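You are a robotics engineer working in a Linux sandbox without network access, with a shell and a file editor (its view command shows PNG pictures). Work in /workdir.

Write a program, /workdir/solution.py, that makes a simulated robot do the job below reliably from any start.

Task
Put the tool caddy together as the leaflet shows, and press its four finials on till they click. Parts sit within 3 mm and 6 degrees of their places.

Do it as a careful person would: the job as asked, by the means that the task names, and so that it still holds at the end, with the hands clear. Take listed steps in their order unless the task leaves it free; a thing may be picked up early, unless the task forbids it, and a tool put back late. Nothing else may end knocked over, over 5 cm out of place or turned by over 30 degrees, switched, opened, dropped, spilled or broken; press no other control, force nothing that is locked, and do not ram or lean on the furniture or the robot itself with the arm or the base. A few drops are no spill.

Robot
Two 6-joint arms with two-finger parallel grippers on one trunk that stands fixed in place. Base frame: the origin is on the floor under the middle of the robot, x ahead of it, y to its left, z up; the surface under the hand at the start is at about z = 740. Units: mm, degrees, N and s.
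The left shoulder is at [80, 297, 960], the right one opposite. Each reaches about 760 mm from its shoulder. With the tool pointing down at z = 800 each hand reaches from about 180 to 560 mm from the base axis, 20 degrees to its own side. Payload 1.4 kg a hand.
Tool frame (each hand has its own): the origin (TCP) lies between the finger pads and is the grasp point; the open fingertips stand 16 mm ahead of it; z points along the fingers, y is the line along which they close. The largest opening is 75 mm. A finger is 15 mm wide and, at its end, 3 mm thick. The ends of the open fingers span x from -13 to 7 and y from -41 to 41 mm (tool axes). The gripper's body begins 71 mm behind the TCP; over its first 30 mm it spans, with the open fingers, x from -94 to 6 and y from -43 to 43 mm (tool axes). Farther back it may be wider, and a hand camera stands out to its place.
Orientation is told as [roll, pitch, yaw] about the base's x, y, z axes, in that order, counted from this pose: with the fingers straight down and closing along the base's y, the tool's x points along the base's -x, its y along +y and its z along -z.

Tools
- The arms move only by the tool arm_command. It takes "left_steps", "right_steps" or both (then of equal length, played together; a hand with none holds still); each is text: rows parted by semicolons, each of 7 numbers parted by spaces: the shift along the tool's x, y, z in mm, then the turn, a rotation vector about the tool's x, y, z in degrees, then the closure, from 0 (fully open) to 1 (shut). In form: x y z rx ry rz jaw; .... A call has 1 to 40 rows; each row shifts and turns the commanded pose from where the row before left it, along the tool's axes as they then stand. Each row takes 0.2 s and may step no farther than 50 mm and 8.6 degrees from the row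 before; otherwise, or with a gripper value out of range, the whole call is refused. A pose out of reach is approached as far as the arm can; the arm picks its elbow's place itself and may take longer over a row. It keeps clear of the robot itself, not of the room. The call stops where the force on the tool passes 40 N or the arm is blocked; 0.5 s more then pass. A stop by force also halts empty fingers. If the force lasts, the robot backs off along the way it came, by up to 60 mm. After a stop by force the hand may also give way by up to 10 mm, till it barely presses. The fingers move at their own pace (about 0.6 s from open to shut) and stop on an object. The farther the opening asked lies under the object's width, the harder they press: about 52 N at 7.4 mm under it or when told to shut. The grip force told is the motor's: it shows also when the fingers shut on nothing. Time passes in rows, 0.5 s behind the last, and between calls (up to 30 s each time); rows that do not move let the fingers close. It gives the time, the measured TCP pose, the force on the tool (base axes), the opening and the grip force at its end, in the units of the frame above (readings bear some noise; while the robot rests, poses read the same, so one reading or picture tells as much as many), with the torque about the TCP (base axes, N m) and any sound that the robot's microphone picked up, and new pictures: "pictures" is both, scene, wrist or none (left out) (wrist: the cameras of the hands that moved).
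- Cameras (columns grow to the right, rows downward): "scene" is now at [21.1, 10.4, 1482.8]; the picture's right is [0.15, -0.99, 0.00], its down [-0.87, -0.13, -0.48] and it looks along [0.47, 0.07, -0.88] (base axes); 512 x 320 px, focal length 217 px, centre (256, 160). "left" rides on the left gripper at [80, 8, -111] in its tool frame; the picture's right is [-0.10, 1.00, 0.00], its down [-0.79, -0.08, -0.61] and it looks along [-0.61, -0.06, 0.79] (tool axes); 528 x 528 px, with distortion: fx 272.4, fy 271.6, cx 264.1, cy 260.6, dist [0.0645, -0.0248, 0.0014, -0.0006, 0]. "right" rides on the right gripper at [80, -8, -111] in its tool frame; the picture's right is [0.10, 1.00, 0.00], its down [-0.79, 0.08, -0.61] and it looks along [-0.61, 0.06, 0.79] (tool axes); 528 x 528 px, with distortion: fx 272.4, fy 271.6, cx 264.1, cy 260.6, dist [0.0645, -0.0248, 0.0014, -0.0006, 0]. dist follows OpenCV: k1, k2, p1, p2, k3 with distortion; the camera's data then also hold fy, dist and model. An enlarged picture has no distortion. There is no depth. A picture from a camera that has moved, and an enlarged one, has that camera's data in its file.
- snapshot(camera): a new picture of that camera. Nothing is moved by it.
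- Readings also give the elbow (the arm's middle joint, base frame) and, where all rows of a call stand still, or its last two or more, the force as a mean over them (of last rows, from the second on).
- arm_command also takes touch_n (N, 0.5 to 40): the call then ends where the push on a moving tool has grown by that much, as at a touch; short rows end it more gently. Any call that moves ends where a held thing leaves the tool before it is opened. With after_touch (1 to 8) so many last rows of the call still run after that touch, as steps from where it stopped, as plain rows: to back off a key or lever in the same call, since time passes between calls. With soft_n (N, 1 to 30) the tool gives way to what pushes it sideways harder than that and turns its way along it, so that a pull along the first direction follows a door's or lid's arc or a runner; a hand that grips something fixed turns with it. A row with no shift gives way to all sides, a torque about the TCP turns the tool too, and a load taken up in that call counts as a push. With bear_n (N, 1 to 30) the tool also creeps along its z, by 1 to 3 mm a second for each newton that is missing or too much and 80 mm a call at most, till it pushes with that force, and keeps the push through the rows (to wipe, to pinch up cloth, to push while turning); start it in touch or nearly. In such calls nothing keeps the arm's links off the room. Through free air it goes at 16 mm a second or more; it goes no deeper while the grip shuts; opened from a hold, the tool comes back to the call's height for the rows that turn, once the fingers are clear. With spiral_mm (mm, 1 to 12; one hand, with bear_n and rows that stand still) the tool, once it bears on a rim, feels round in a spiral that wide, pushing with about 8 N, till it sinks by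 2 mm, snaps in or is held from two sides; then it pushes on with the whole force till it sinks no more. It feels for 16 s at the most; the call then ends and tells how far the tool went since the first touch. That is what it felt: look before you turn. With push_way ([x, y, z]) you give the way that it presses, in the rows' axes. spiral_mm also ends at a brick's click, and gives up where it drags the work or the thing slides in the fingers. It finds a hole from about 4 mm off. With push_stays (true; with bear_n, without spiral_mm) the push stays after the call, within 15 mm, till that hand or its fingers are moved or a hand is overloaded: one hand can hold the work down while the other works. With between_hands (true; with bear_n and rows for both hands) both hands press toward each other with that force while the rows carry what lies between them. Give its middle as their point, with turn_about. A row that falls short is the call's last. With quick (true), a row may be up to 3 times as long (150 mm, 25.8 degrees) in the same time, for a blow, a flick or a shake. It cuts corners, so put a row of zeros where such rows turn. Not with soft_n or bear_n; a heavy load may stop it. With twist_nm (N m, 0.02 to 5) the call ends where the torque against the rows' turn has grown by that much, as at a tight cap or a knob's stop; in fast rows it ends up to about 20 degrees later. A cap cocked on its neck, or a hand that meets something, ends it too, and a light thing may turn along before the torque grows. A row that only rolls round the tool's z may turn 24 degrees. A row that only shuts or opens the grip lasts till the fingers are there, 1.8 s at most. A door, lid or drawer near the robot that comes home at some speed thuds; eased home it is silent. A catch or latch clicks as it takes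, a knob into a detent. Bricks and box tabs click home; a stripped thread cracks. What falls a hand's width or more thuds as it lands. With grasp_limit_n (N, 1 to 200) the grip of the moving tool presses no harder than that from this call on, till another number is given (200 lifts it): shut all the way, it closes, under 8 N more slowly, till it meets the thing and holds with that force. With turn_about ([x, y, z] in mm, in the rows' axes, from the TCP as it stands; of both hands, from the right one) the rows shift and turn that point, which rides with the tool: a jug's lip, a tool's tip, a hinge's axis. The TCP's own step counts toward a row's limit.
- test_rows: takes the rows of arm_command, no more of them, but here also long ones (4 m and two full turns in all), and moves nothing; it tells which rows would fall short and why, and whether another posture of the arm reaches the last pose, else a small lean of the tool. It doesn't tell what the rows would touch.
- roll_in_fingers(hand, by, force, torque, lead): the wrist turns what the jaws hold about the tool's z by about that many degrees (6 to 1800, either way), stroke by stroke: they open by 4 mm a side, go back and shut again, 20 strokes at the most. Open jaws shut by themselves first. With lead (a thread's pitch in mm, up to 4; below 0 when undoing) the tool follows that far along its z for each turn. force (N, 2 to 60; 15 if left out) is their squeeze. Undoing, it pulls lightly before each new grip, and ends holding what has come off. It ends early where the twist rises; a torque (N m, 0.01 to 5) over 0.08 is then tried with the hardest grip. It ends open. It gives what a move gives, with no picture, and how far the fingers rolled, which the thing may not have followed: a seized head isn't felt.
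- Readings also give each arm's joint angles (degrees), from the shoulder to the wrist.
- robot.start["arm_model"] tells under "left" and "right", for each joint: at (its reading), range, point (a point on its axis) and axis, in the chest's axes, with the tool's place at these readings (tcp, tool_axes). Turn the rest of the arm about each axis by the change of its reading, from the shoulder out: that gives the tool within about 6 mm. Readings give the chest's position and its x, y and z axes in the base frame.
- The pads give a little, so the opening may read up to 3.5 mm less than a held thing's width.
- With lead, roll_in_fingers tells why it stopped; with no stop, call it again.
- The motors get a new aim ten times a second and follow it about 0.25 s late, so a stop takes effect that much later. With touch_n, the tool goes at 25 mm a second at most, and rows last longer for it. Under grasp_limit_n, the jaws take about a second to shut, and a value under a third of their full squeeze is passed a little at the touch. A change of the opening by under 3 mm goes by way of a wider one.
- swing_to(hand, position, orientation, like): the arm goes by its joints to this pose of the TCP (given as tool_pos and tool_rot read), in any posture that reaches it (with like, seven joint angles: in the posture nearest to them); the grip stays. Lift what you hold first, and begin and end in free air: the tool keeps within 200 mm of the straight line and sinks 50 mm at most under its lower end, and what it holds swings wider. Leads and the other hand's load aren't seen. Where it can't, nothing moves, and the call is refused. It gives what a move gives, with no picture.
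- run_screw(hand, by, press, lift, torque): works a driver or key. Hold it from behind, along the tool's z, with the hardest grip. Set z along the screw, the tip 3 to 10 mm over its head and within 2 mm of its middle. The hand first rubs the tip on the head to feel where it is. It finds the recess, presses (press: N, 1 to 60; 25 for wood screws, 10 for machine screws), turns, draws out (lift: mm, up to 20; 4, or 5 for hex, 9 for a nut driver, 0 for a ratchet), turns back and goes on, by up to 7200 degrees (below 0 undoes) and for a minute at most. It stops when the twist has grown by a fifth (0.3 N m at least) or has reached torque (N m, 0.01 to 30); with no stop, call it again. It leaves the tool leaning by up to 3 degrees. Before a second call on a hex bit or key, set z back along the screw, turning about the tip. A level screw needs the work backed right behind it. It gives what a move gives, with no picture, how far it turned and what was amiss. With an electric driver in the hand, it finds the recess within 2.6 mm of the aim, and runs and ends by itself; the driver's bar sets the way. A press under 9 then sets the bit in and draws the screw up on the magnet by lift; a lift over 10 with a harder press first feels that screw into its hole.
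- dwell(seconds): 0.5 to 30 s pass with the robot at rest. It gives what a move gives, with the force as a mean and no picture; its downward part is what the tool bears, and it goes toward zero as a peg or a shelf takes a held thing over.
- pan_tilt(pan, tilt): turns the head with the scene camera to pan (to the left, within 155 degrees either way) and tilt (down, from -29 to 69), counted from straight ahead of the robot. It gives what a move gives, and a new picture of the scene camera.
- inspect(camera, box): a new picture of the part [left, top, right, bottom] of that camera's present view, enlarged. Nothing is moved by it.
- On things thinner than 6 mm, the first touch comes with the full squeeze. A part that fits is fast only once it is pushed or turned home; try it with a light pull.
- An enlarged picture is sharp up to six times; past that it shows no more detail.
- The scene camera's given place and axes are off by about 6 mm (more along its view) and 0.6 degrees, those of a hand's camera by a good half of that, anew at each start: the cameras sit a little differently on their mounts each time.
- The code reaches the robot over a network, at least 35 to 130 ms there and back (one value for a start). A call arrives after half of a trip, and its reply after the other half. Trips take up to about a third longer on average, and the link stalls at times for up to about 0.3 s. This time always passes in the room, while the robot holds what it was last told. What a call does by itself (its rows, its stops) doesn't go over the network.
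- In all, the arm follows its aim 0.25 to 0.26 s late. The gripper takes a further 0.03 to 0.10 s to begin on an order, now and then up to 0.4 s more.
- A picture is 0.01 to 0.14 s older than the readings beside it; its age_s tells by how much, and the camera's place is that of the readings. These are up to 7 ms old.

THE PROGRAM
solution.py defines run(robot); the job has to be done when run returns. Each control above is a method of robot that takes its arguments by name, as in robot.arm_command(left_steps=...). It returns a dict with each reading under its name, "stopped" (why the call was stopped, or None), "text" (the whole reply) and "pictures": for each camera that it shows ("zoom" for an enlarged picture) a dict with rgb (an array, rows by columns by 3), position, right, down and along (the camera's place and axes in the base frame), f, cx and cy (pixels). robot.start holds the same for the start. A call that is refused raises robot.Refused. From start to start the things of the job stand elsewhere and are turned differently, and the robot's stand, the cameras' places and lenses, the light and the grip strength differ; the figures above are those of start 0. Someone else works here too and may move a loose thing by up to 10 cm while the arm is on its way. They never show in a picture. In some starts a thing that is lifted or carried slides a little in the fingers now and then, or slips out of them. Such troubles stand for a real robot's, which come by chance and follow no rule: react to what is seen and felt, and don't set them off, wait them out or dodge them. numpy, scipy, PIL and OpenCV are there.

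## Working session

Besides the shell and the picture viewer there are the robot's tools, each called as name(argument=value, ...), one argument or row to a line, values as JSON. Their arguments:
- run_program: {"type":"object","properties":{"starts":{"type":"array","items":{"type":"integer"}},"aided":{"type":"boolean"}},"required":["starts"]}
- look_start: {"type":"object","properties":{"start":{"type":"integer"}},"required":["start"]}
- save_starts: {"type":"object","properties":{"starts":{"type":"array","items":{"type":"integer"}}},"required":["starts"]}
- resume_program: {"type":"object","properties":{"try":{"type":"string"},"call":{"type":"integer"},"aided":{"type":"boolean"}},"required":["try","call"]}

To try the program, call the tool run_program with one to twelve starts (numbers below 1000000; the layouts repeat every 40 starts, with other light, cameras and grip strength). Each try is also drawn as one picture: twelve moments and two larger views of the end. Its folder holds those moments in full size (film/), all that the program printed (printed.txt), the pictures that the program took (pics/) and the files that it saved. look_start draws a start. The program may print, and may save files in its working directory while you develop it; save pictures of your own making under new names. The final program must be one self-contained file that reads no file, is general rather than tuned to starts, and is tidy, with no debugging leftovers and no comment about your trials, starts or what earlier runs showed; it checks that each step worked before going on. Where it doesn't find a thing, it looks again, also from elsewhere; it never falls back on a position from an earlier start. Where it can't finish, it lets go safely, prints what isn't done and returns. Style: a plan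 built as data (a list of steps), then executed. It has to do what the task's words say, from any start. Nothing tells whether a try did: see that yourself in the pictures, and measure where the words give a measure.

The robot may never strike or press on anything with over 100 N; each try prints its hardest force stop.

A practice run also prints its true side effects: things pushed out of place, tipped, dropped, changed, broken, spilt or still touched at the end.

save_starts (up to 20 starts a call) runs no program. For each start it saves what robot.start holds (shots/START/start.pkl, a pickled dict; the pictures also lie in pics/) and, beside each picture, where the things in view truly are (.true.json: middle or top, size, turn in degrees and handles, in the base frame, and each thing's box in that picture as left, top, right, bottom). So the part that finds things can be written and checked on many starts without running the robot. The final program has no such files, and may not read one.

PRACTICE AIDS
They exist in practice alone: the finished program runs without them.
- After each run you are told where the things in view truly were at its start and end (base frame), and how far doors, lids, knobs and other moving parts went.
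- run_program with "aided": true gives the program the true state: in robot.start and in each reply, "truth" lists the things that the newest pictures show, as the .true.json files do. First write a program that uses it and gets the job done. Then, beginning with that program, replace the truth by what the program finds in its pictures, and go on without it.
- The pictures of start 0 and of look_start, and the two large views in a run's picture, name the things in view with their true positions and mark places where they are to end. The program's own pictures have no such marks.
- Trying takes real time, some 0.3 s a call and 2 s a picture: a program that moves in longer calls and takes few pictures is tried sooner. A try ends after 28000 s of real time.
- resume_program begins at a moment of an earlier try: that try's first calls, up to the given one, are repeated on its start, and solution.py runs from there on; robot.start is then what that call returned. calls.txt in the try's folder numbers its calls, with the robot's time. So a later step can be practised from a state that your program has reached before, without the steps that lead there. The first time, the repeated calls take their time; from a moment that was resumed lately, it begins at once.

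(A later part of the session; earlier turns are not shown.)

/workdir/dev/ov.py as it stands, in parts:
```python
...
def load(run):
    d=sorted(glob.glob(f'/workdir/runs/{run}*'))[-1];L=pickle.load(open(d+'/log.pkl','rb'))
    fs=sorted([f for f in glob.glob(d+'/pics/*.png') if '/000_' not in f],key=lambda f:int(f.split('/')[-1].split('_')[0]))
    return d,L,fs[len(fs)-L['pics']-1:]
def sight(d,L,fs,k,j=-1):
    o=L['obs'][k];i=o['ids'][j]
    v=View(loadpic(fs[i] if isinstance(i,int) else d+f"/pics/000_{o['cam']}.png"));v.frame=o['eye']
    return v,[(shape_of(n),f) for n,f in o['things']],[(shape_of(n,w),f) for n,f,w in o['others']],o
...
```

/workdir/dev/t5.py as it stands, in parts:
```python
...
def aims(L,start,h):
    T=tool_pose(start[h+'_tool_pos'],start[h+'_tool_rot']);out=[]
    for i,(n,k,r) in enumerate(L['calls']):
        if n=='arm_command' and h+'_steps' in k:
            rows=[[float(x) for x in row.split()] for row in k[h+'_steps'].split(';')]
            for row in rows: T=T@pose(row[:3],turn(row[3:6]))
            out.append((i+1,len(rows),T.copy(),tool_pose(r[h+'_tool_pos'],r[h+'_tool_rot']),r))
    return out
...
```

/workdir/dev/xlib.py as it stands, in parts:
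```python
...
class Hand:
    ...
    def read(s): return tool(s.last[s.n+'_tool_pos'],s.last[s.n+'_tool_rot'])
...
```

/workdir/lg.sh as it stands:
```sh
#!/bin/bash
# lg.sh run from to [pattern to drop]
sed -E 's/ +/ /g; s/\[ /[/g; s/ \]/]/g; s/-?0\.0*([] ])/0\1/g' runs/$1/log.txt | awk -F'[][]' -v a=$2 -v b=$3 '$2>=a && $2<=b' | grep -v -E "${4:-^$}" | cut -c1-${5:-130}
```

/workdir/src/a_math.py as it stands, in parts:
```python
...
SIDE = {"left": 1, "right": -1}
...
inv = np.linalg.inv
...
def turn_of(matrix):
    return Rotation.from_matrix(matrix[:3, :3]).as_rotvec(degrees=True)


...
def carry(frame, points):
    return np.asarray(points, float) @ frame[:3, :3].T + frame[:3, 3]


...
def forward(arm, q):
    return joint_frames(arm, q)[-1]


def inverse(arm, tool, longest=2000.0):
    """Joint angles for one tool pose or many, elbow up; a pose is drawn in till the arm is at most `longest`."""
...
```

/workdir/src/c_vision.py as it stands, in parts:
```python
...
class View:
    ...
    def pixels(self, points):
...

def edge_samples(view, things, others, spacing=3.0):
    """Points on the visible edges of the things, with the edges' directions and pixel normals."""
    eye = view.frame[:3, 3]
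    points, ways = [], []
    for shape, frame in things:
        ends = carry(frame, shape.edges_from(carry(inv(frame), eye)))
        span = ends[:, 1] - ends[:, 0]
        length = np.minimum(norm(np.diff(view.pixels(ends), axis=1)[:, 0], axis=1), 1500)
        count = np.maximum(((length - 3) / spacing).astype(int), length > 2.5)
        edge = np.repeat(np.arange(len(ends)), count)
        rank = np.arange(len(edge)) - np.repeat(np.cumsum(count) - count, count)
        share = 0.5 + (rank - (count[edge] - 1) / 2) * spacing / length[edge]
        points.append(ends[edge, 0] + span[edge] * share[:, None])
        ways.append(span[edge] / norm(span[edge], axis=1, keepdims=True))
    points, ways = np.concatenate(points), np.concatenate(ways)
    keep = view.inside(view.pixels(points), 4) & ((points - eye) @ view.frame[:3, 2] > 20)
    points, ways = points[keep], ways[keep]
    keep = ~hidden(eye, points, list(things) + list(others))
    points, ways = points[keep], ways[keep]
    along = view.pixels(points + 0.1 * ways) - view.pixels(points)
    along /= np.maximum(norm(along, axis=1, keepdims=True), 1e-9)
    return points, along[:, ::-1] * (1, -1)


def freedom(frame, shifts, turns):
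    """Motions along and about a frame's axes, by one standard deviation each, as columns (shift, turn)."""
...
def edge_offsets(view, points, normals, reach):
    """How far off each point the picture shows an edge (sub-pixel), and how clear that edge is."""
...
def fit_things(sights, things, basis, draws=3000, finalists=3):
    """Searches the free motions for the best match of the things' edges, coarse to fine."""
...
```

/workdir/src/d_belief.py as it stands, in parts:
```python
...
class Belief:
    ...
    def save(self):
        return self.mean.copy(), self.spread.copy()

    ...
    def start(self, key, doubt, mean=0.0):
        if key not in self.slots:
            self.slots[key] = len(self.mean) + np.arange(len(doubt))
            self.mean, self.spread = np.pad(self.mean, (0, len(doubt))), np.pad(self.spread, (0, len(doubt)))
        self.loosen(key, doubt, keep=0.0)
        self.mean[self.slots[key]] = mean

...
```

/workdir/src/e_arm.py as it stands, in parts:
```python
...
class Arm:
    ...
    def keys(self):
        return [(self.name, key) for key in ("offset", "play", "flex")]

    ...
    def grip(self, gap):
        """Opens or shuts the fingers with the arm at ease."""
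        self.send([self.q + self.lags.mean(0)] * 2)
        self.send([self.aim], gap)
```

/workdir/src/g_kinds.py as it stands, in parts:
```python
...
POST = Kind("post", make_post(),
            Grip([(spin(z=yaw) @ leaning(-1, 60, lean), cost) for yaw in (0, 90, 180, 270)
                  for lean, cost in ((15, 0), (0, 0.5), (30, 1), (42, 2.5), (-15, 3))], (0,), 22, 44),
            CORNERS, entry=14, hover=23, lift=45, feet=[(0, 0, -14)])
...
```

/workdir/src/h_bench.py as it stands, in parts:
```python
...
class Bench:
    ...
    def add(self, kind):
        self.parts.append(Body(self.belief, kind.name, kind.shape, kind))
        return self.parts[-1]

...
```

View /workdir/runs/016_start18/film.png

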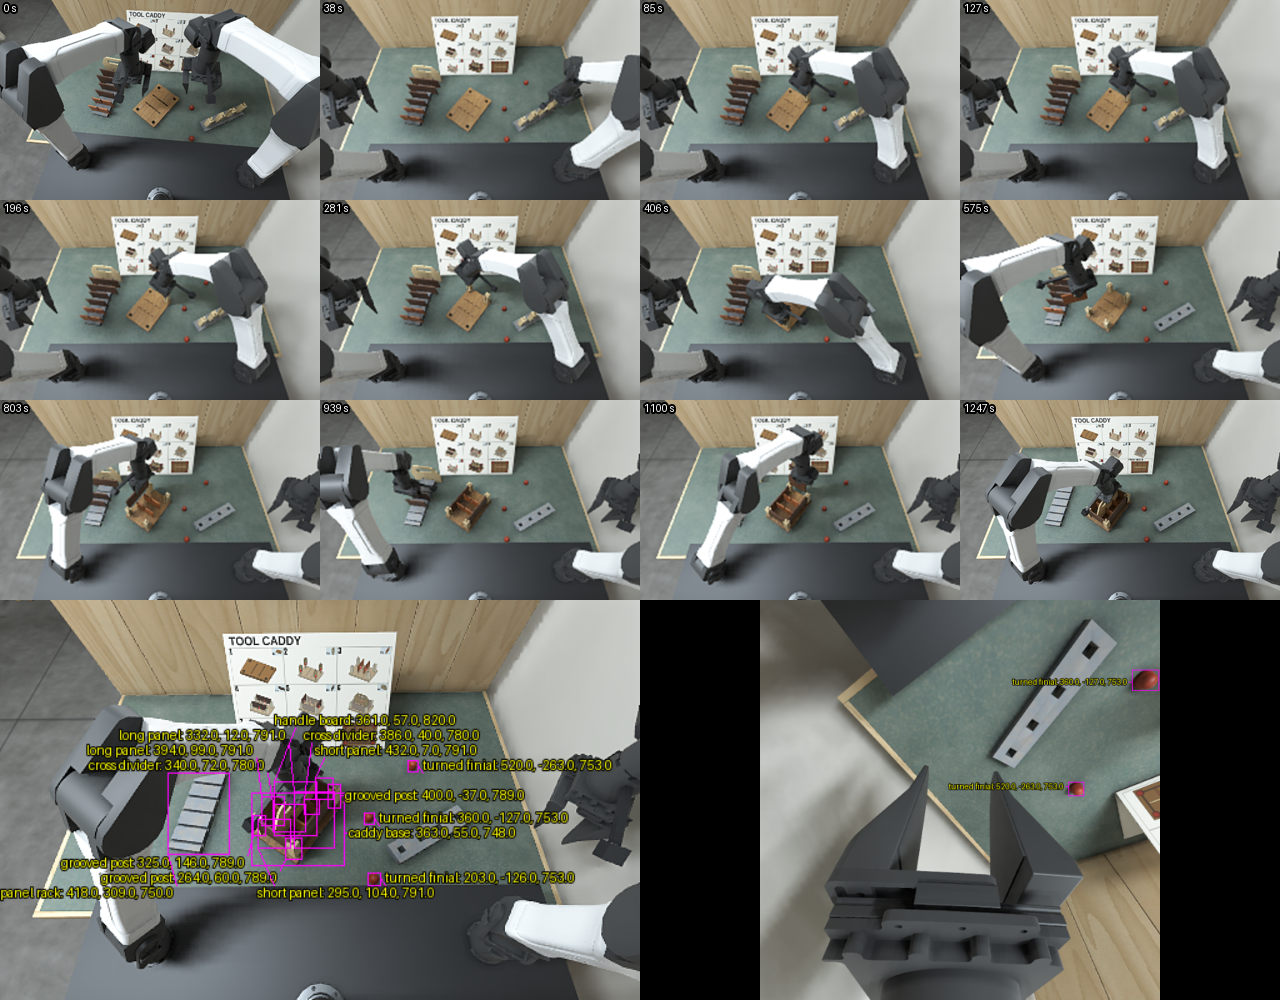

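```bash
cd /workdir; cat runs/016_start18/printed.txt | head -50; cd dev; time python fake.py 0 1 2 3 4 5 6 7 8 9 10 11 12 13 14 15 16 17 18 19
```

```text
Traceback (most recent call last):
  File "solution.py", line 1471, in run
    try: _run(Spy(robot))
         ~~~~^^^^^^^^^^^^
  File "solution.py", line 1434, in run
    fit(bench, kind)
    ~~~^^^^^^^^^^^^^
  File "solution.py", line 1422, in fit
    insert(bench, job.arm, job.part, job.seat)
    ~~~~~~^^^^^^^^^^^^^^^^^^^^^^^^^^^^^^^^^^^^
  File "solution.py", line 1387, in insert
    look()
    ~~~~^^
  File "solution.py", line 1361, in look
    bench.see_stand(arm, views, bench.base)
    ~~~~~~~~~~~~~~~^^^^^^^^^^^^^^^^^^^^^^^^
  File "solution.py", line 1144, in see_stand
    raise Trouble(f"the {stand.name} is not where it was")
<run_path>.Trouble: the base is not where it was

real 2156 s, calls 505
0 pos r14/15 pos r13/15 pos r13/30 pos l9/30 div l14/12 div l13/12 lon l12/12 lon l2/12 sho l14/12 sho l12/24 han l13/12 fin l13/10 fin l13/10 fin l12/10 fin l8/30 6s
1 pos r14/15 pos r13/30 pos l11/42 pos r3/42 div l14/12 div l13/12 lon l12/12 lon -- sho l13/12 sho l7/0 han -- fin l13/10 fin l13/20 fin r12/20 fin r11/30 5s
2 pos r13/30 pos r13/30 pos r9/42 pos l5/42 div l14/12 div l13/12 lon l12/12 lon l2/12 sho l14/12 sho l12/24 han l2/24 fin r13/10 fin l13/20 fin r8/40 3s
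3 pos r14/15 pos r14/15 pos r2/42 pos r0/42 div l13/24 div l8/24 lon -- lon -- sho -- sho -- han -- fin r13/10 fin r13/10 fin l12/20 fin l8/40 2s
4 pos r14/15 pos r14/15 pos r9/42 pos l3/42 div l12/24 div -- lon l11/24 lon -- sho l12/24 sho -- han -- fin r13/10 fin r12/20 fin l11/30 fin r9/40 2s
5 pos r13/15 pos l13/30 pos r12/30 pos r12/30 div l14/12 div l13/12 lon l12/0 lon l2/12 sho l14/12 sho l12/12 han l13/12 fin l13/10 fin l13/10 fin r13/10 fin l12/10 5s
6 pos r13/30 pos l11/42 pos l5/42 pos -- div l13/12 div l13/12 lon l12/12 lon l2/12 sho l14/12 sho l12/24 han l13/12 fin l13/20 fin l13/20 fin r10/40 fin l7/30 4s
7 pos r14/15 pos r14/15 pos r13/15 pos r13/30 div l14/12 div l13/12 lon l12/12 lon -- sho l13/12 sho l13/12 han -- fin l13/10 fin r13/10 fin r13/10 fin r12/10 5s
8 pos r13/30 pos r0/42 pos -- pos -- div l13/24 div l11/24 lon l12/12 lon -- sho l13/24 sho l5/24 han -- fin l12/10 fin r12/20 fin l11/30 fin r9/40 2s
9 pos r14/15 pos r14/15 pos r13/30 pos r9/42 div l14/12 div l13/12 lon l12/12 lon l2/12 sho l13/12 sho l13/12 han -- fin r13/10 fin l12/0 fin l8/30 fin r3/40 5s
10 pos r14/15 pos r11/30 pos l11/42 pos l9/42 div l13/0 div l9/12 lon l12/12 lon l2/12 sho l13/12 sho -- han l14/12 fin r12/20 fin r11/30 fin l9/40 fin l8/10 3s
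11 pos r14/15 pos r13/30 pos r12/30 pos r11/30 div l14/12 div l13/12 lon l12/12 lon l1/0 sho l14/12 sho l10/0 han l-0/12 fin l12/10 fin r12/10 fin r12/20 fin r10/30 4s
12 pos r14/15 pos r13/15 pos r13/30 pos r8/42 div l13/12 div -- lon l11/24 lon l1/24 sho l13/12 sho -- han l12/24 fin l12/10 fin r12/10 fin r12/20 fin l9/40 3s
13 pos r14/15 pos r13/15 pos r12/30 pos r1/42 div l13/24 div l11/24 lon l12/12 lon -- sho l13/12 sho l10/24 han l1/24 fin r13/10 fin r12/20 fin r11/30 fin l11/30 4s
14 pos r14/15 pos r13/30 pos r10/30 pos -- div l14/12 div l12/12 lon l6/24 lon -- sho l13/12 sho -- han -- fin r13/10 fin l11/30 fin r11/30 fin r11/30 3s
15 pos r13/15 pos r12/30 pos -- pos -- div l14/12 div l12/12 lon l12/12 lon -- sho l13/12 sho -- han -- fin r12/20 fin r11/30 fin l10/40 fin l8/40 2s
16 pos r14/15 pos r13/30 pos r12/30 pos l1/42 div l14/12 div l13/12 lon l9/24 lon l2/12 sho l14/12 sho l12/24 han l12/24 fin l13/10 fin r13/10 fin r11/30 fin r1/30 5s
17 pos r12/30 pos r13/30 pos r4/42 pos -- div l13/12 div l8/12 lon l11/0 lon l2/12 sho l14/12 sho -- han l13/0 fin l13/10 fin r12/10 fin r12/20 fin -- 4s
18 pos r14/15 pos r13/30 pos r12/30 pos r10/0 div l14/12 div l13/12 lon l12/0 lon l2/12 sho l13/12 sho l10/12 han l13/12 fin l13/20 fin r12/20 fin -- 3s
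19 pos r14/15 pos r12/30 pos r12/30 pos -- div -- div -- lon l12/12 lon l1/0 sho l13/12 sho l10/0 han l13/12 fin r13/10 fin l13/10 fin r13/20 fin r12/10 6s
real	1m40.883s
user	1m27.907s
sys	0m2.606s
```

```bash
cd /workdir; grep -l -E "spiral|bear_n|soft_n|touch_n" dev/*.py runs/*/solution.py | head -30; ls runs; grep -h -E "spiral" dev/*.py | head; nproc; free -g
```

```text
dev/e6.py
runs/011_start19/solution.py
runs/011_start7/solution.py
runs/012_start19/solution.py
runs/012_start7/solution.py
runs/016_start0/solution.py
runs/016_start18/solution.py
runs/017_start18/solution.py
002_start1
003_start5
004_start5
005_start0
005_start18
005_start7
005_start9
006_start5
007_start0
007_start5
008_start0
008_start5
009_start0
010_start0
011_start19
011_start7
012_start19
012_start7
013_start18
013_start19
013_start7
014_start3
015_start0
015_start1
015_start2
015_start3
015_start4
015_start5
015_start6
015_start7
015_start8
015_start9
016_start0
016_start18
017_start18
    R.send([R.aim]*3,bear_n=8,spiral_mm=4);say(R.reply['text'][:600]);look('spiral',False)
2
               total        used        free      shared  buff/cache   available
Mem:               3           0           3           0           0           3
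Swap:              0           0           0
```

```bash
cd /workdir; ./lg.sh 016_start18 0 600 'obs[0-9]' 150 | grep -E "JOB|pre-grasp|entry|home|held|slack|arrived" | sed -n 1,200p | awk 'NR>38' | cut -c1-120
```

```text
[274] entry [1.62 -1.44 -0.06] 1.62 -1.56 [0.1 1.73 0.69 -0.69 0.22 0.15]
[277] home [0.89 -0.91 0.04] 0.94 -0.91 [0.1, 1.0, 5.6] head pan, tilt: [0.0, 62.0]
[284] slack [-0.74 -0.23 -0.37 -0.27 0.1 0.07]
[284] JOB divider 12.53 left [334.16 326.99 746.] [14. 0 44.] lean 12.0 [-28. 0 -6.]
[291] pre-grasp [-0.31 -1.93 -2.52] [0.34 -0.25 -0.08]
[293] arrived [1.05 3.39 2.41] [-0.69 0.15 0.14]
[298] held [1.24 -0.12 2.25] [-0.16 -0.09 0.01]
[315] entry [0.2 0.53 -0.03] 0.55 0.07 [-0.33 1.89 -0.92 -0.6 -0.55 -0.63]
[318] home [1.62 0.6 -0.08] 1.62 -3.43 [-0.8, 0.5, 2.2] head pan, tilt: [0.0, 62.0]
[325] slack [-0.39 -0.39 -0.36 -0.3 -0.72 0.02]
[325] JOB long panel 12.48 left [457.98 309.5 746.] [-10 0 52.] lean 0 [0 -53. 0]
[332] pre-grasp [0.72 -0.07 -3.14] [0.57 -0.11 -0.21]
[334] arrived [0.15 1.12 1.79] [-0.29 0.1 -0.01]
[339] held [0.06 0.02 1.28] [0.04 0.02 0.09]
[346] entry [0.18 -0.57 0.01] 0.57 62.18 [0 1.51 0.79 -0.54 -0.07 -0.29]
[349] home [1.11 -0.37 0.06] 1.11 -1.91 [1.5, -0.2, 6.1] head pan, tilt: [0.0, 62.0]
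[356] slack [0.18 0.11 -0.03 0.01 0.28 0.04]
[356] JOB long panel 2.18 left [495.43 305.3 746.] [-10 0 64.] lean 12.0 [0 53. 0]
[362] pre-grasp [-1.15 -1.76 -0.9] [0.21 0.01 -0.18]
[364] arrived [0.72 3.62 5.04] [-0.61 0.06 0.14]
[369] held [-0.48 -0.26 3.99] [-0.18 0.1 -0.08]
[382] entry [0.91 -1.03 -0.1] 1.16 63.76 [-0.09 1.45 1.38 -1.14 -0.11 0.09]
[385] home [0.51 -0.73 -0.06] 0.82 -3.55 [0.4, -0.6, 4.7] head pan, tilt: [0.0, 62.0]
[392] slack [0.04 0.26 0.05 -0.38 -0.16 0.12]
[392] JOB short panel 13.2 left [412.51 316.22 746.] [0 0 52.] lean 12.0 [83. 0 0]
[398] pre-grasp [0.85 -0.98 -1.17] [0.36 -0.03 -0.36]
[400] arrived [0.75 3.48 3.6] [-0.69 0.2 0.23]
[405] held [1.34 -0.18 2.66] [-0.07 -0.11 -0.11]
[422] entry [0.97 -0.14 -0.04] 0.97 61.1 [-0.09 1.3 0.99 -0.84 -0.23 0.04]
[425] home [1.26 -0.68 0.05] 1.26 -1.99 [-0.7, -0.5, 8.9] head pan, tilt: [0.0, 62.0]
[432] slack [0.29 -0.52 -0.01 -0.36 0.88 -0.02]
[432] JOB short panel 12.55 left [370.58 321.39 746.] [0 0 52.] lean 12.0 [-83. 0 0]
[439] pre-grasp [0.53 -0.33 -1.62] [0.59 0.24 -0.21]
[441] arrived [0.9 2.7 2.94] [-0.67 0.04 0.32]
[446] held [0.41 0.09 2.17] [-0.34 -4.53 -0.13]
[463] entry [1.04 -1. -0.13] 1.1 59.94 [0.04 -0.42 1.25 -0.92 0.2 0.43]
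[466] home [1.1 -0.91 -0.09] 1.1 -2.56 [2.6, -3.5, 5.3] head pan, tilt: [0.0, 62.0]
[473] slack [0.18 0.34 -0.12 -0.21 0.5 -0.1]
[473] JOB handle board 13.29 left [539.07 298.87 746.] [-8. 0 70] lean 12.0 [0 0 0]
[480] pre-grasp [1.32 -0.82 0.44] [-0.19 0.29 -0.21]
[482] arrived [0.24 1.32 1.26] [-0.11 -0.12 -0.01]
[487] held [0.1 0.11 -0.51] [-0.08 0.67 0.19]
[500] entry [-0.64 -0.78 -0.06] 0.86 49.22 [-0.05 1.8 0.78 -0.63 -0.02 -0.05]
[503] home [2.09 -1.11 -0.01] 2.09 -1.98 [1.7, -0.1, 6.6] head pan, tilt: [0.0, 62.0]
```

```bash
cd /workdir; cat dev/e6.py | tail -30; for r in 011_start7 011_start19 012_start7 012_start19; do echo == $r; cat runs/$r/printed.txt runs/$r/log.txt 2>/dev/null| grep -i -A6 -E "spiral|sank|felt" | cut -c1-260 | head -14; done
```

```text
    """
    R.swing(tool_pose((330,-60,950),(0,0,45)),rest=4)
    T=pose((300,100,930),turn((0,0,-60))@turn((0,-40,0))@DOWN);say('room',joint_room(inverse('left',T)))
    T=shift(*( post.frame()[:3,3]-carry(T@L.camera.seat,(0,-45,210))))@T;say(T[:3,3],joint_room(inverse('left',T)))
    L.swing(shift(-30,60,40)@T);L.swing(T,rest=5);v=L.picture();v.frame=L.camera.frame();u=v.pixels(post.frame()[:3,3])
    L.picture((u[0]-60,u[1]-60,u[0]+60,u[1]+60));L.swing(shift(-30,60,40)@T);L.swing(tool_pose((230,430,1000),(0,0,35)))
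    """
    def goal(h): return shift(z=h)@base.frame()@seat@inv(post.local())
    def look(tag,zoom=True):
        for box in (None,(132,40,396,304))[:1+zoom]:
            v=R.picture(box);observe(R.camera,[v],post,[R],doubt=[.05]*6);observe(R.camera,[v],base,[R,post],doubt=on_table(.3,.2))
            E=inv(base.frame()@seat)@post.frame()@shift(z=-14);say(tag,'tip',E[:3,3],turn_of(E),'droop',R.droop)
        return E
    R.swing(goal(80));R.glide(goal(45),rest=2);look('high',False)
    for trial in range(5):
        for k in range(3):
            R.settle(goal(24));E=look('hover',k==1)
            if norm(E[:2,3])<.4: break
        R.glide(goal(9),step=3,rest=2);E=look('down',False)
        if E[2,3]<-2:
            R.glide(goal(-3),step=4,rest=2);look('home',False)
        R.glide(goal(26),step=5)
    R.settle(goal(24));look('hover',False)
    R.glide(goal(16),step=3,rest=1)
    R.send([R.aim]*3,bear_n=8,spiral_mm=4);say(R.reply['text'][:600]);look('spiral',False)
    R.send([R.aim]*3);say('after',R.aim-R.q,R.reply['right_ft_force'])
    R.send([R.aim],gap=40);say('open',R.aim-R.q,R.reply['right_ft_force'])
    R.glide(shift(z=70)@R.frame(),rest=3);say('up',R.aim-R.q,R.reply['right_ft_force'])
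    post.put(base,seat,(.4,.4,.1,.2,.2,2));v=R.picture();observe(R.camera,[v],base,[R,post],doubt=on_table(1,1));observe(R.camera,[v],post,[R,base])
    say('seat',B[post])
== 011_start7
[82] spiral tip [0.07 1.36 3.02] [0.27 0.33 0.05] droop [ 0.06 -0.31 -0.36  0.06 -0.04  0.07]
[83] after [ 0.25  1.38  0.53 -0.66  0.59  0.05] [0.7, 0.4, 8.9]
[84] open [ 0.23  0.43 -0.09  0.69  0.64 -0.26] [0.0, 0.7, 2.7]
[85] up [ 0.2  -1.53 -3.09  2.45  0.01  0.2 ] [0.6, 0.2, -3.8]
[86] obs66 right base s=0.00 n=0 chi=0.0 [ 0.  0. -0.] [ 0.  0. -0.] 0.0s
[86] obs67 right post s=0.00 n=0 chi=0.0 [-0.  0. -0.] [ 0.  0. -0.] 0.0s
[86] seat [0. 0. 0. 0. 0. 0.]
== 011_start19
[84] spiral tip [  0.23  -0.57 -13.11] [ 0.24 -0.8   0.  ] droop [ 0.06 -0.2  -0.45  0.2  -0.07 -0.13]
[85] after [-0.27  0.03 -1.71  3.59 -0.36 -0.38] [-1.8, -2.4, 10.4]
[86] open [-0.29 -2.29 -1.68  4.81 -0.34 -0.37] [0.9, 1.2, 1.7]
[87] up [-0.04 -3.52 -4.53  6.52 -0.13 -0.15] [0.9, 0.2, -2.0]
[88] obs68 right base s=0.80 n=357 chi=1.2 [0.7 0.4 0.9] [ 0.1  0.1 -0. ] 0.3s
[88] obs69 right post s=0.66 n=83 chi=0.5 [-0.   0.1  0. ] [-0.1  0.  -0.4] 0.1s
[88] seat [ 0.    0.12  0.   -0.05  0.01 -0.4 ]
== 012_start7
[85] spiral tip [0.09 3.13 0.14] [ 0.59 -0.04 -0.44] droop [ 0.27 -0.11 -0.86  0.5   0.02  0.14]
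[86] after [-0.13  1.22 -0.25  0.71  0.17 -0.91] [-2.9, -4.9, 9.5]
[87] open [-0.12 -1.41 -0.23  2.08  0.16 -1.1 ] [0.6, 0.6, 1.2]
[88] up [-0.26 -2.71 -3.34  4.   -0.02 -0.19] [0.1, 0.3, -2.7]
[89] obs76 right base s=0.87 n=490 chi=1.5 [0.8 0.1 1.3] [ 0.1 -0.   0.1] 0.3s
[89] obs77 right post s=0.23 n=71 chi=0.9 [ 0.  0. -0.] [0. 0. 0.] 0.1s
[89] seat [0. 0. 0. 0. 0. 0.]
== 012_start19
[74] spiral tip [  0.19  -0.32 -13.46] [-0.08 -0.25 -0.55] droop [-0.2  -0.3  -0.35  0.15 -0.19 -0.36]
[75] after [-0.49 -0.92 -1.37  2.55 -0.32 -1.36] [-3.0, -4.7, 11.5]
[76] open [-0.5  -3.22 -1.3   4.78 -0.32 -1.37] [-0.3, 0.3, 2.2]
[77] up [-0.37 -4.22 -4.27  6.69 -0.24 -0.23] [1.4, -1.4, -3.7]
[78] obs64 right base s=0.81 n=381 chi=1.5 [0.2 0.1 1.3] [0.1 0.1 0.1] 0.3s
[78] obs65 right post s=0.70 n=125 chi=0.9 [0.2 0.2 0.1] [-0.1 -0.  -0.9] 0.1s
[78] seat [ 0.18  0.19  0.01 -0.04 -0.03 -0.9 ]
```

```bash
cd /workdir/dev; cat t5.py | head -30; python - <<'E'
import pickle
L=pickle.load(open('../runs/017_start18/log.pkl','rb'))
c=[c for c in L['calls'] if c[0]=='arm_command'][5]
print(c[2].keys()); print(c[2]['text'][:900])
E
```

```text
from ov import *
def aims(L,start,h):
    T=tool_pose(start[h+'_tool_pos'],start[h+'_tool_rot']);out=[]
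    for i,(n,k,r) in enumerate(L['calls']):
        if n=='arm_command' and h+'_steps' in k:
            rows=[[float(x) for x in row.split()] for row in k[h+'_steps'].split(';')]
            for row in rows: T=T@pose(row[:3],turn(row[3:6]))
            out.append((i+1,len(rows),T.copy(),tool_pose(r[h+'_tool_pos'],r[h+'_tool_rot']),r))
    return out
if __name__=='__main__':
  for s in (7,19):
    d,L,fs=load(f'012_start{s}');st=pickle.load(open(f'../shots/{s}/start.pkl','rb'))
    for i,n,A,T,r in aims(L,st,'right'):
        if n==17 and i>18:
            e=inverse('right',T)-inverse('right',A);tip=carry(T,(0,0,76))-carry(A,(0,0,76));az=np.radians(inverse('right',T)[0]);R=turn((0,0,np.degrees(az)))
            print(s,i,e,'tip r,t,z',tip@R,'tcp',(T[:3,3]-A[:3,3])@R,np.round(inverse('right',T)) if i<24 else '')
dict_keys(['stopped', 'text', 't', 'left_tool_pos', 'left_tool_rot', 'left_ft_force', 'left_ft_torque', 'left_opening', 'left_gripper_force', 'left_joint angles', 'left_elbow', 'right_tool_pos', 'right_tool_rot', 'right_ft_force', 'right_ft_torque', 'right_opening', 'right_gripper_force', 'right_joint angles', 'right_elbow', "left joints allow a turn about the tool's z of", 'chest position', 'chest axes', 'head pan, tilt', 'truth'])
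t: 35.6
left_tool_pos: [359.7, 51.9, 835.5]
left_tool_rot: [-2.5, -9.7, 26.0]
left_ft_force: [0.6, 0.8, 2.3]
left_ft_torque: [0.01, 0.11, -0.08]
left_opening: 75.0
left_gripper_force: 0.0
left_joint angles: [37.1, 30.2, 0.0, 99.0, 44.2, 97.5, 62.4]
left_elbow: [182.2, 208.0, 1187.7]
right_tool_pos: [223.7, -391.4, 1000.6]
right_tool_rot: [-1.0, 0.1, -34.9]
right_ft_force: [2.1, 0.3, 1.1]
right_ft_torque: [-0.05, -0.04, -0.03]
right_opening: 74.8
right_gripper_force: 0.1
right_joint angles: [-29.5, -8.5, 0.0, 107.9, 80.9, 90.9, 5.4]
right_elbow: [42.3, -292.8, 1220.8]
left joints allow a turn about the tool's z of: [190.0, -50.0]
chest position: [-0.2, 0.2, 960.0]
chest axes: [[1.0, 0.0, 0.0], [0.0, 1.0, 0.0], [0.0, 0.0, 1.0]]
head pan, tilt: [0.0, 62.0]
```

```bash
cd /workdir/dev; cat > t9.py <<'E'
from t5 import *
def jac(h,q):
    T=forward(h,q);J=[]
    for k in range(6):
        U=forward(h,q+np.eye(6)[k]*.01);J.append(np.r_[(U[:3,3]-T[:3,3])/1000,np.radians(turn_of(U[:3,:3]@T[:3,:3].T))]/np.radians(.01))
    return np.array(J).T
for run,s in (('016_start18',18),('016_start0',0)):
  d,L,fs=load(run);st=pickle.load(open(f'../shots/{s}/start.pkl','rb'))
  for h in SIDE:
    X=[];Y=[];Q=[]
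    for i,n,A,T,r in aims(L,st,h):
        q=inverse(h,T);X.append(inverse(h,A)-q);Y.append(-jac(h,q).T@np.r_[r[h+'_ft_force'],r[h+'_ft_torque']]);Q.append(q)
    X,Y=np.array(X),np.array(Y)
    if len(X)<20: continue
    out=[]
    for k in range(6):
        dx,dy=np.diff(X[:,k]),np.diff(Y[:,k]);b=dx@dy/(dx@dx);out.append(f"{b:.3f}(r{np.corrcoef(dx,dy)[0,1]:.2f})")
    print(run,h,len(X),*out)
E
python t9.py
```

```text
016_start18 left 141 0.556(r0.41) 0.371(r0.45) 1.261(r0.74) -0.391(r-0.31) 0.013(r0.03) 0.064(r0.22)
016_start18 right 111 0.522(r0.32) 0.908(r0.87) 0.895(r0.77) -0.010(r-0.01) 0.035(r0.08) 0.054(r0.28)
016_start0 left 27 0.625(r0.49) 0.679(r0.61) 1.015(r0.62) 0.344(r0.29) -0.027(r-0.08) 0.078(r0.27)
016_start0 right 81 0.476(r0.38) 0.557(r0.52) 0.925(r0.63) -0.281(r-0.21) -0.010(r-0.04) 0.119(r0.23)
```

```bash
cd /workdir; python - <<'E'
import re
p='src/c_vision.py';s=open(p).read()
s=s.replace('''def edge_samples(view, things, others, spacing=3.0):
    """Points on the visible edges of the things, with the edges' directions and pixel normals."""''','''def edge_samples(view, things, others):
    """Points on the visible edges of the things (the closer, the shorter an edge), with their pixel normals."""''')
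s=s.replace('''        count = np.maximum(((length - 3) / spacing).astype(int), length > 2.5)
''','''        spacing = np.maximum(np.sqrt(length) / 1.8, 1.5)
        count = np.maximum(((length - 2) / spacing).astype(int), length > 2.5)
''').replace("* spacing / length[edge]","* spacing[edge] / length[edge]")
open(p,'w').write(s)
E
cd dev; cat > t10.py <<'E'
# wide refits of held parts, and stand scores at true and wrong poses
from ov import *
d,L,fs=load(sys.argv[1]);seen=set();t0=time.time()
for k,o in enumerate(L['obs']):
    name=o['things'][0][0];key=(name,tuple(o['ids']))
    if key in seen or name=='fingers' or o['cam']=='head' or len(o['things'])>1: continue
    P=o['things'][0][1];hand=[f for n,f,w in o['others'] if n in SIDE][0];w=[w for n,f,w in o['others'] if n in SIDE][0]
    if w>POST.grip.width+1 or (name!='post' and w>8): continue
    seen.add(key)
    if name=='post' and len(seen)%4: continue
    sights=[];
    for j in range(len(o['ids'])):
        v,th,oth,_=sight(d,L,fs,k,j);sights.append((v,oth))
    out=[]
    for al,ac in ((.5,.15),(3.5,.3)):
        f=fit_things(sights,th,freedom(hand,(al,ac,al),(ac,1.5*al,ac)),2500);E=inv(hand)@f.motion@hand
        feet=np.array([[-1,0,0],[1,0,0]])*th[0][0].corners[:,0].max();dv=carry(inv(P)@f.motion@P,feet)-feet
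        out.append(f"s={f.score:.2f} n={f.count} pitch={turn_of(E)[1]:.1f} foot={dv[0].round(1)}")
    print(k,name[:7],len(sights),f"old={o['score']:.2f}",*out)
print(time.time()-t0)
E
python t10.py 016_start18 | awk 'NR%2==0' | sed -E 's/ +/ /g'
```

```text
24 post 2 old=0.88 s=0.85 n=193 pitch=0.0 foot=[-0. -0. -0.] s=0.85 n=193 pitch=0.0 foot=[ 0. -0. -0.]
40 post 2 old=0.87 s=0.84 n=193 pitch=-0.0 foot=[-0. -0. 0.] s=0.84 n=193 pitch=-0.0 foot=[-0. -0. 0.]
56 post 2 old=0.87 s=0.84 n=194 pitch=0.0 foot=[-0. -0. 0.] s=0.84 n=194 pitch=0.0 foot=[-0. -0. 0.]
77 post 2 old=0.80 s=0.77 n=336 pitch=0.1 foot=[-0. 0.1 0.1] s=0.77 n=336 pitch=-0.0 foot=[-0. 0.2 0.2]
101 post 1 old=0.78 s=0.72 n=93 pitch=-0.0 foot=[-0.1 -0. 0. ] s=0.73 n=92 pitch=-0.0 foot=[-0.2 0. -0. ]
122 post 1 old=0.77 s=0.77 n=165 pitch=-0.1 foot=[-0. -0. 0.] s=0.77 n=166 pitch=-0.1 foot=[-0. -0.1 0.1]
143 divider 1 old=0.62 s=0.60 n=126 pitch=0.0 foot=[ 0. -0. -0.] s=0.60 n=126 pitch=0.0 foot=[ 0. -0. -0.]
147 divider 2 old=0.56 s=0.49 n=231 pitch=-0.0 foot=[-0.1 -0. 0.1] s=0.63 n=238 pitch=-0.9 foot=[ 0.4 -0.2 -7.9]
152 divider 2 old=0.61 s=0.56 n=244 pitch=0.5 foot=[-0.7 0. 0.4] s=0.59 n=237 pitch=0.8 foot=[-0.3 0. -1.2]
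156 divider 2 old=0.57 s=0.54 n=181 pitch=0.0 foot=[-0. -0. 0.] s=0.64 n=152 pitch=-3.0 foot=[ 6.2 -0.9 -6.9]
168 divider 1 old=0.67 s=0.63 n=124 pitch=0.0 foot=[ 0. -0. 0.] s=0.63 n=125 pitch=0.0 foot=[-0. -0. 0.]
172 divider 2 old=0.55 s=0.50 n=215 pitch=0.0 foot=[-0. -0. -0.] s=0.58 n=227 pitch=5.9 foot=[-6.6 0.1 0.9]
178 divider 2 old=0.62 s=0.62 n=234 pitch=-0.0 foot=[-0. 0.2 0. ] s=0.61 n=234 pitch=0.0 foot=[-0. 0.2 0. ]
183 divider 2 old=0.53 s=0.51 n=177 pitch=-0.2 foot=[ 0.4 0. -0.2] s=0.53 n=173 pitch=-1.2 foot=[ 1.6 -0.1 -0.5]
197 long pa 1 old=0.63 s=0.68 n=63 pitch=0.0 foot=[-0. 0. -0.] s=0.69 n=63 pitch=0.0 foot=[ 0. 0. -0.3]
202 long pa 2 old=0.70 s=0.65 n=147 pitch=0.0 foot=[-0. 0. -0.] s=0.61 n=145 pitch=0.1 foot=[ 0.3 -0.1 -3.5]
206 long pa 2 old=0.64 s=0.59 n=147 pitch=-0.0 foot=[ 0. 0. -0.1] s=0.59 n=147 pitch=-0.0 foot=[ 0.1 0. -0.2]
213 post 2 old=0.84 s=0.79 n=440 pitch=-0.0 foot=[-0. 0. -0.] s=0.79 n=440 pitch=0.0 foot=[-0. -0. -0.]
225 long pa 1 old=0.60 s=0.62 n=80 pitch=-0.1 foot=[ 0.1 -0. -0.1] s=0.65 n=81 pitch=0.2 foot=[ 0.5 -0.2 -1.8]
234 long pa 2 old=0.68 s=0.67 n=185 pitch=0.0 foot=[-0. 0. 0.] s=0.67 n=185 pitch=0.0 foot=[-0. 0. 0.]
242 long pa 2 old=0.65 s=0.65 n=171 pitch=-0.0 foot=[ 0. -0. 0.] s=0.66 n=173 pitch=-0.9 foot=[ 0.5 -0. 1.4]
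259 short p 1 old=0.67 s=0.69 n=77 pitch=-0.1 foot=[ 0.1 -0. -0.1] s=0.69 n=77 pitch=-0.1 foot=[ 0.2 -0. -0.2]
262 post 1 old=0.79 s=0.85 n=99 pitch=0.2 foot=[-0. 0. 0.3] s=0.86 n=98 pitch=0.3 foot=[-0.1 -0. -0. ]
269 short p 2 old=0.73 s=0.74 n=179 pitch=0.1 foot=[ 0.1 -0. -0.2] s=0.75 n=177 pitch=0.4 foot=[ 0.5 -0.1 -1.3]
273 short p 2 old=0.79 s=0.78 n=179 pitch=0.1 foot=[ 0.1 -0. -0.2] s=0.79 n=177 pitch=0.3 foot=[ 0.4 -0.1 -1. ]
279 post 2 old=0.80 s=0.76 n=348 pitch=0.0 foot=[ 0. -0. -0.1] s=0.77 n=348 pitch=0.0 foot=[ 0. -0. -0.2]
286 short p 2 old=0.53 s=0.39 n=17 pitch=0.0 foot=[-0. -0. 0.1] s=0.54 n=19 pitch=1.5 foot=[-1.8 0.1 1.1]
299 short p 1 old=0.60 s=0.63 n=75 pitch=0.0 foot=[ 0. 0. -0.] s=0.76 n=75 pitch=1.1 foot=[ 1.6 -0.4 -5.5]
304 short p 2 old=0.76 s=0.72 n=177 pitch=0.0 foot=[ 0. -0. -0.2] s=0.74 n=177 pitch=-0.1 foot=[ 0.5 -0.1 -1.7]
312 short p 2 old=0.76 s=0.74 n=177 pitch=-0.3 foot=[ 0.2 0. -0.6] s=0.74 n=177 pitch=-0.2 foot=[ 0.5 -0. -1.6]
320 short p 2 old=0.73 s=0.69 n=152 pitch=-0.6 foot=[ 0.5 -0. -0.7] s=0.69 n=152 pitch=-1.3 foot=[ 1.2 -0.1 -0.3]
335 handle 1 old=0.64 s=0.63 n=192 pitch=0.0 foot=[ 0. 0. -0.1] s=0.63 n=192 pitch=0.2 foot=[ 0.1 -0. -0.5]
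339 divider 1 old=0.66 s=0.64 n=84 pitch=-0.0 foot=[ 0.5 0. -0.2] s=0.71 n=84 pitch=-0.0 foot=[ 0.7 1.2 -3. ]
344 divider 2 old=0.57 s=0.68 n=262 pitch=-0.3 foot=[-0. 0.7 -0.9] s=0.69 n=262 pitch=0.0 foot=[ 0. 0.6 -1.2]
349 divider 2 old=0.55 s=0.56 n=264 pitch=-0.3 foot=[ 0.2 0.8 -0.9] s=0.72 n=222 pitch=1.1 foot=[ 3.4 1.3 -4.8]
354 divider 2 old=0.56 s=0.57 n=260 pitch=-0.3 foot=[ 0.2 0.7 -0.9] s=0.70 n=232 pitch=2.8 foot=[ 1.6 -2.9 0. ]
359 divider 2 old=0.57 s=0.64 n=267 pitch=-0.2 foot=[-0.1 0.7 -0.9] s=0.66 n=264 pitch=0.4 foot=[-0.1 0.3 -1.4]
133.83539009094238
```

```bash
cd /workdir/dev; cat > t11.py <<'E'
from ov import *
d,L,fs=load(sys.argv[1]);ims=[]
for k in sys.argv[2:]:
    v,th,oth,o=sight(d,L,fs,int(k),0)
    u=v.pixels(carry(th[0][1],th[0][0].corners));c=np.clip(((u.min(0)+u.max(0))/2).astype(int),(90,150),(438,378))
    sc=3;raw=cv2.resize(np.clip(v.rgb,0,255).astype(np.uint8),None,fx=sc,fy=sc,interpolation=cv2.INTER_CUBIC)
    im=raw.copy();p,n=edge_samples(v,th,oth);off,cl=edge_offsets(v,p,n,2)
    for u,a,b in zip(v.pixels(p),off,cl):
        g=b*np.exp(-.5*(a/.7)**2);cv2.circle(im,tuple(int(round((x+.5)*sc-.5)) for x in u),2,(int(255*(1-g)),int(255*g),80),-1)
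    cut=lambda i:i[(c[1]-150)*sc:(c[1]+150)*sc,(c[0]-55)*sc:(c[0]+55)*sc]
    ims+=[cut(raw),cut(im)]
save(ims,6,scale=.75)
E
python t11.py 016_start18 147 172 299
```

```text
(no output)
```

View /workdir/pics/m.png

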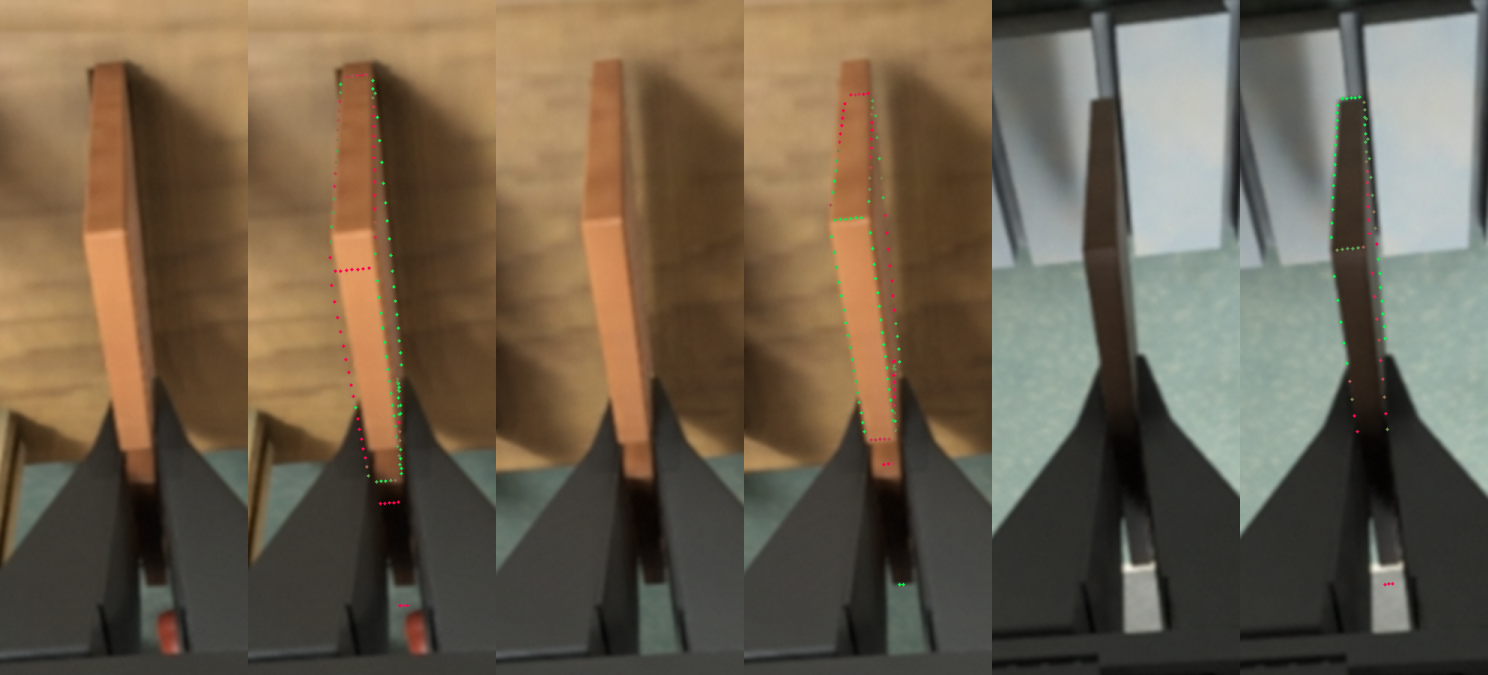

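```bash
cd /workdir/dev; cat > t11.py <<'E'
from ov import *
d,L,fs=load(sys.argv[1]);ims=[]
for k in sys.argv[2:]:
    v,th,oth,o=sight(d,L,fs,int(k),0);hand=[f for n,f,w in o['others'] if n in SIDE][0]
    f=fit_things([(v,oth)],th,freedom(hand,(3.5,.3,3.5),(.3,5,.3)),2500);th=[(th[0][0],f.motion@th[0][1])];E=inv(th[0][1])@hand
    print(k,round(f.score,2),E[:3,3],np.degrees(np.arctan2(E[0,2],-E[2,2])).round(1))
    u=v.pixels(carry(th[0][1],th[0][0].corners));c=np.clip(((u.min(0)+u.max(0))/2).astype(int),(90,150),(438,378))
    sc=3;raw=cv2.resize(np.clip(v.rgb,0,255).astype(np.uint8),None,fx=sc,fy=sc,interpolation=cv2.INTER_CUBIC)
    im=raw.copy();p,n=edge_samples(v,th,oth);off,cl=edge_offsets(v,p,n,2)
    for u,a,b in zip(v.pixels(p),off,cl):
        g=b*np.exp(-.5*(a/.7)**2);cv2.circle(im,tuple(int(round((x+.5)*sc-.5)) for x in u),2,(int(255*(1-g)),int(255*g),80),-1)
    cut=lambda i:i[(c[1]-150)*sc:(c[1]+150)*sc,(c[0]-35)*sc:(c[0]+35)*sc]
    ims+=[cut(im)]
save(ims,9,scale=.75)
E
python t11.py 016_start18 143 147 152 172 202 225 269 299 335
```

```text
143 0.6 [12.27 -0.02 41.3 ] 12.1
147 0.68 [ 8.61  0.42 44.49] 10.1
152 0.58 [12.02  0.32 45.46] 9.0
172 0.56 [ 7.49  0.6  47.04] 7.8
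202 0.63 [-10.38   0.09  54.94] 0.0
225 0.65 [-10.07   0.02  62.07] 12.0
269 0.7 [-1.06  0.04 49.25] 11.4
299 0.76 [ 0.89 -0.01 56.14] 8.6
335 0.63 [-9.2  -0.14 71.11] 12.8
```

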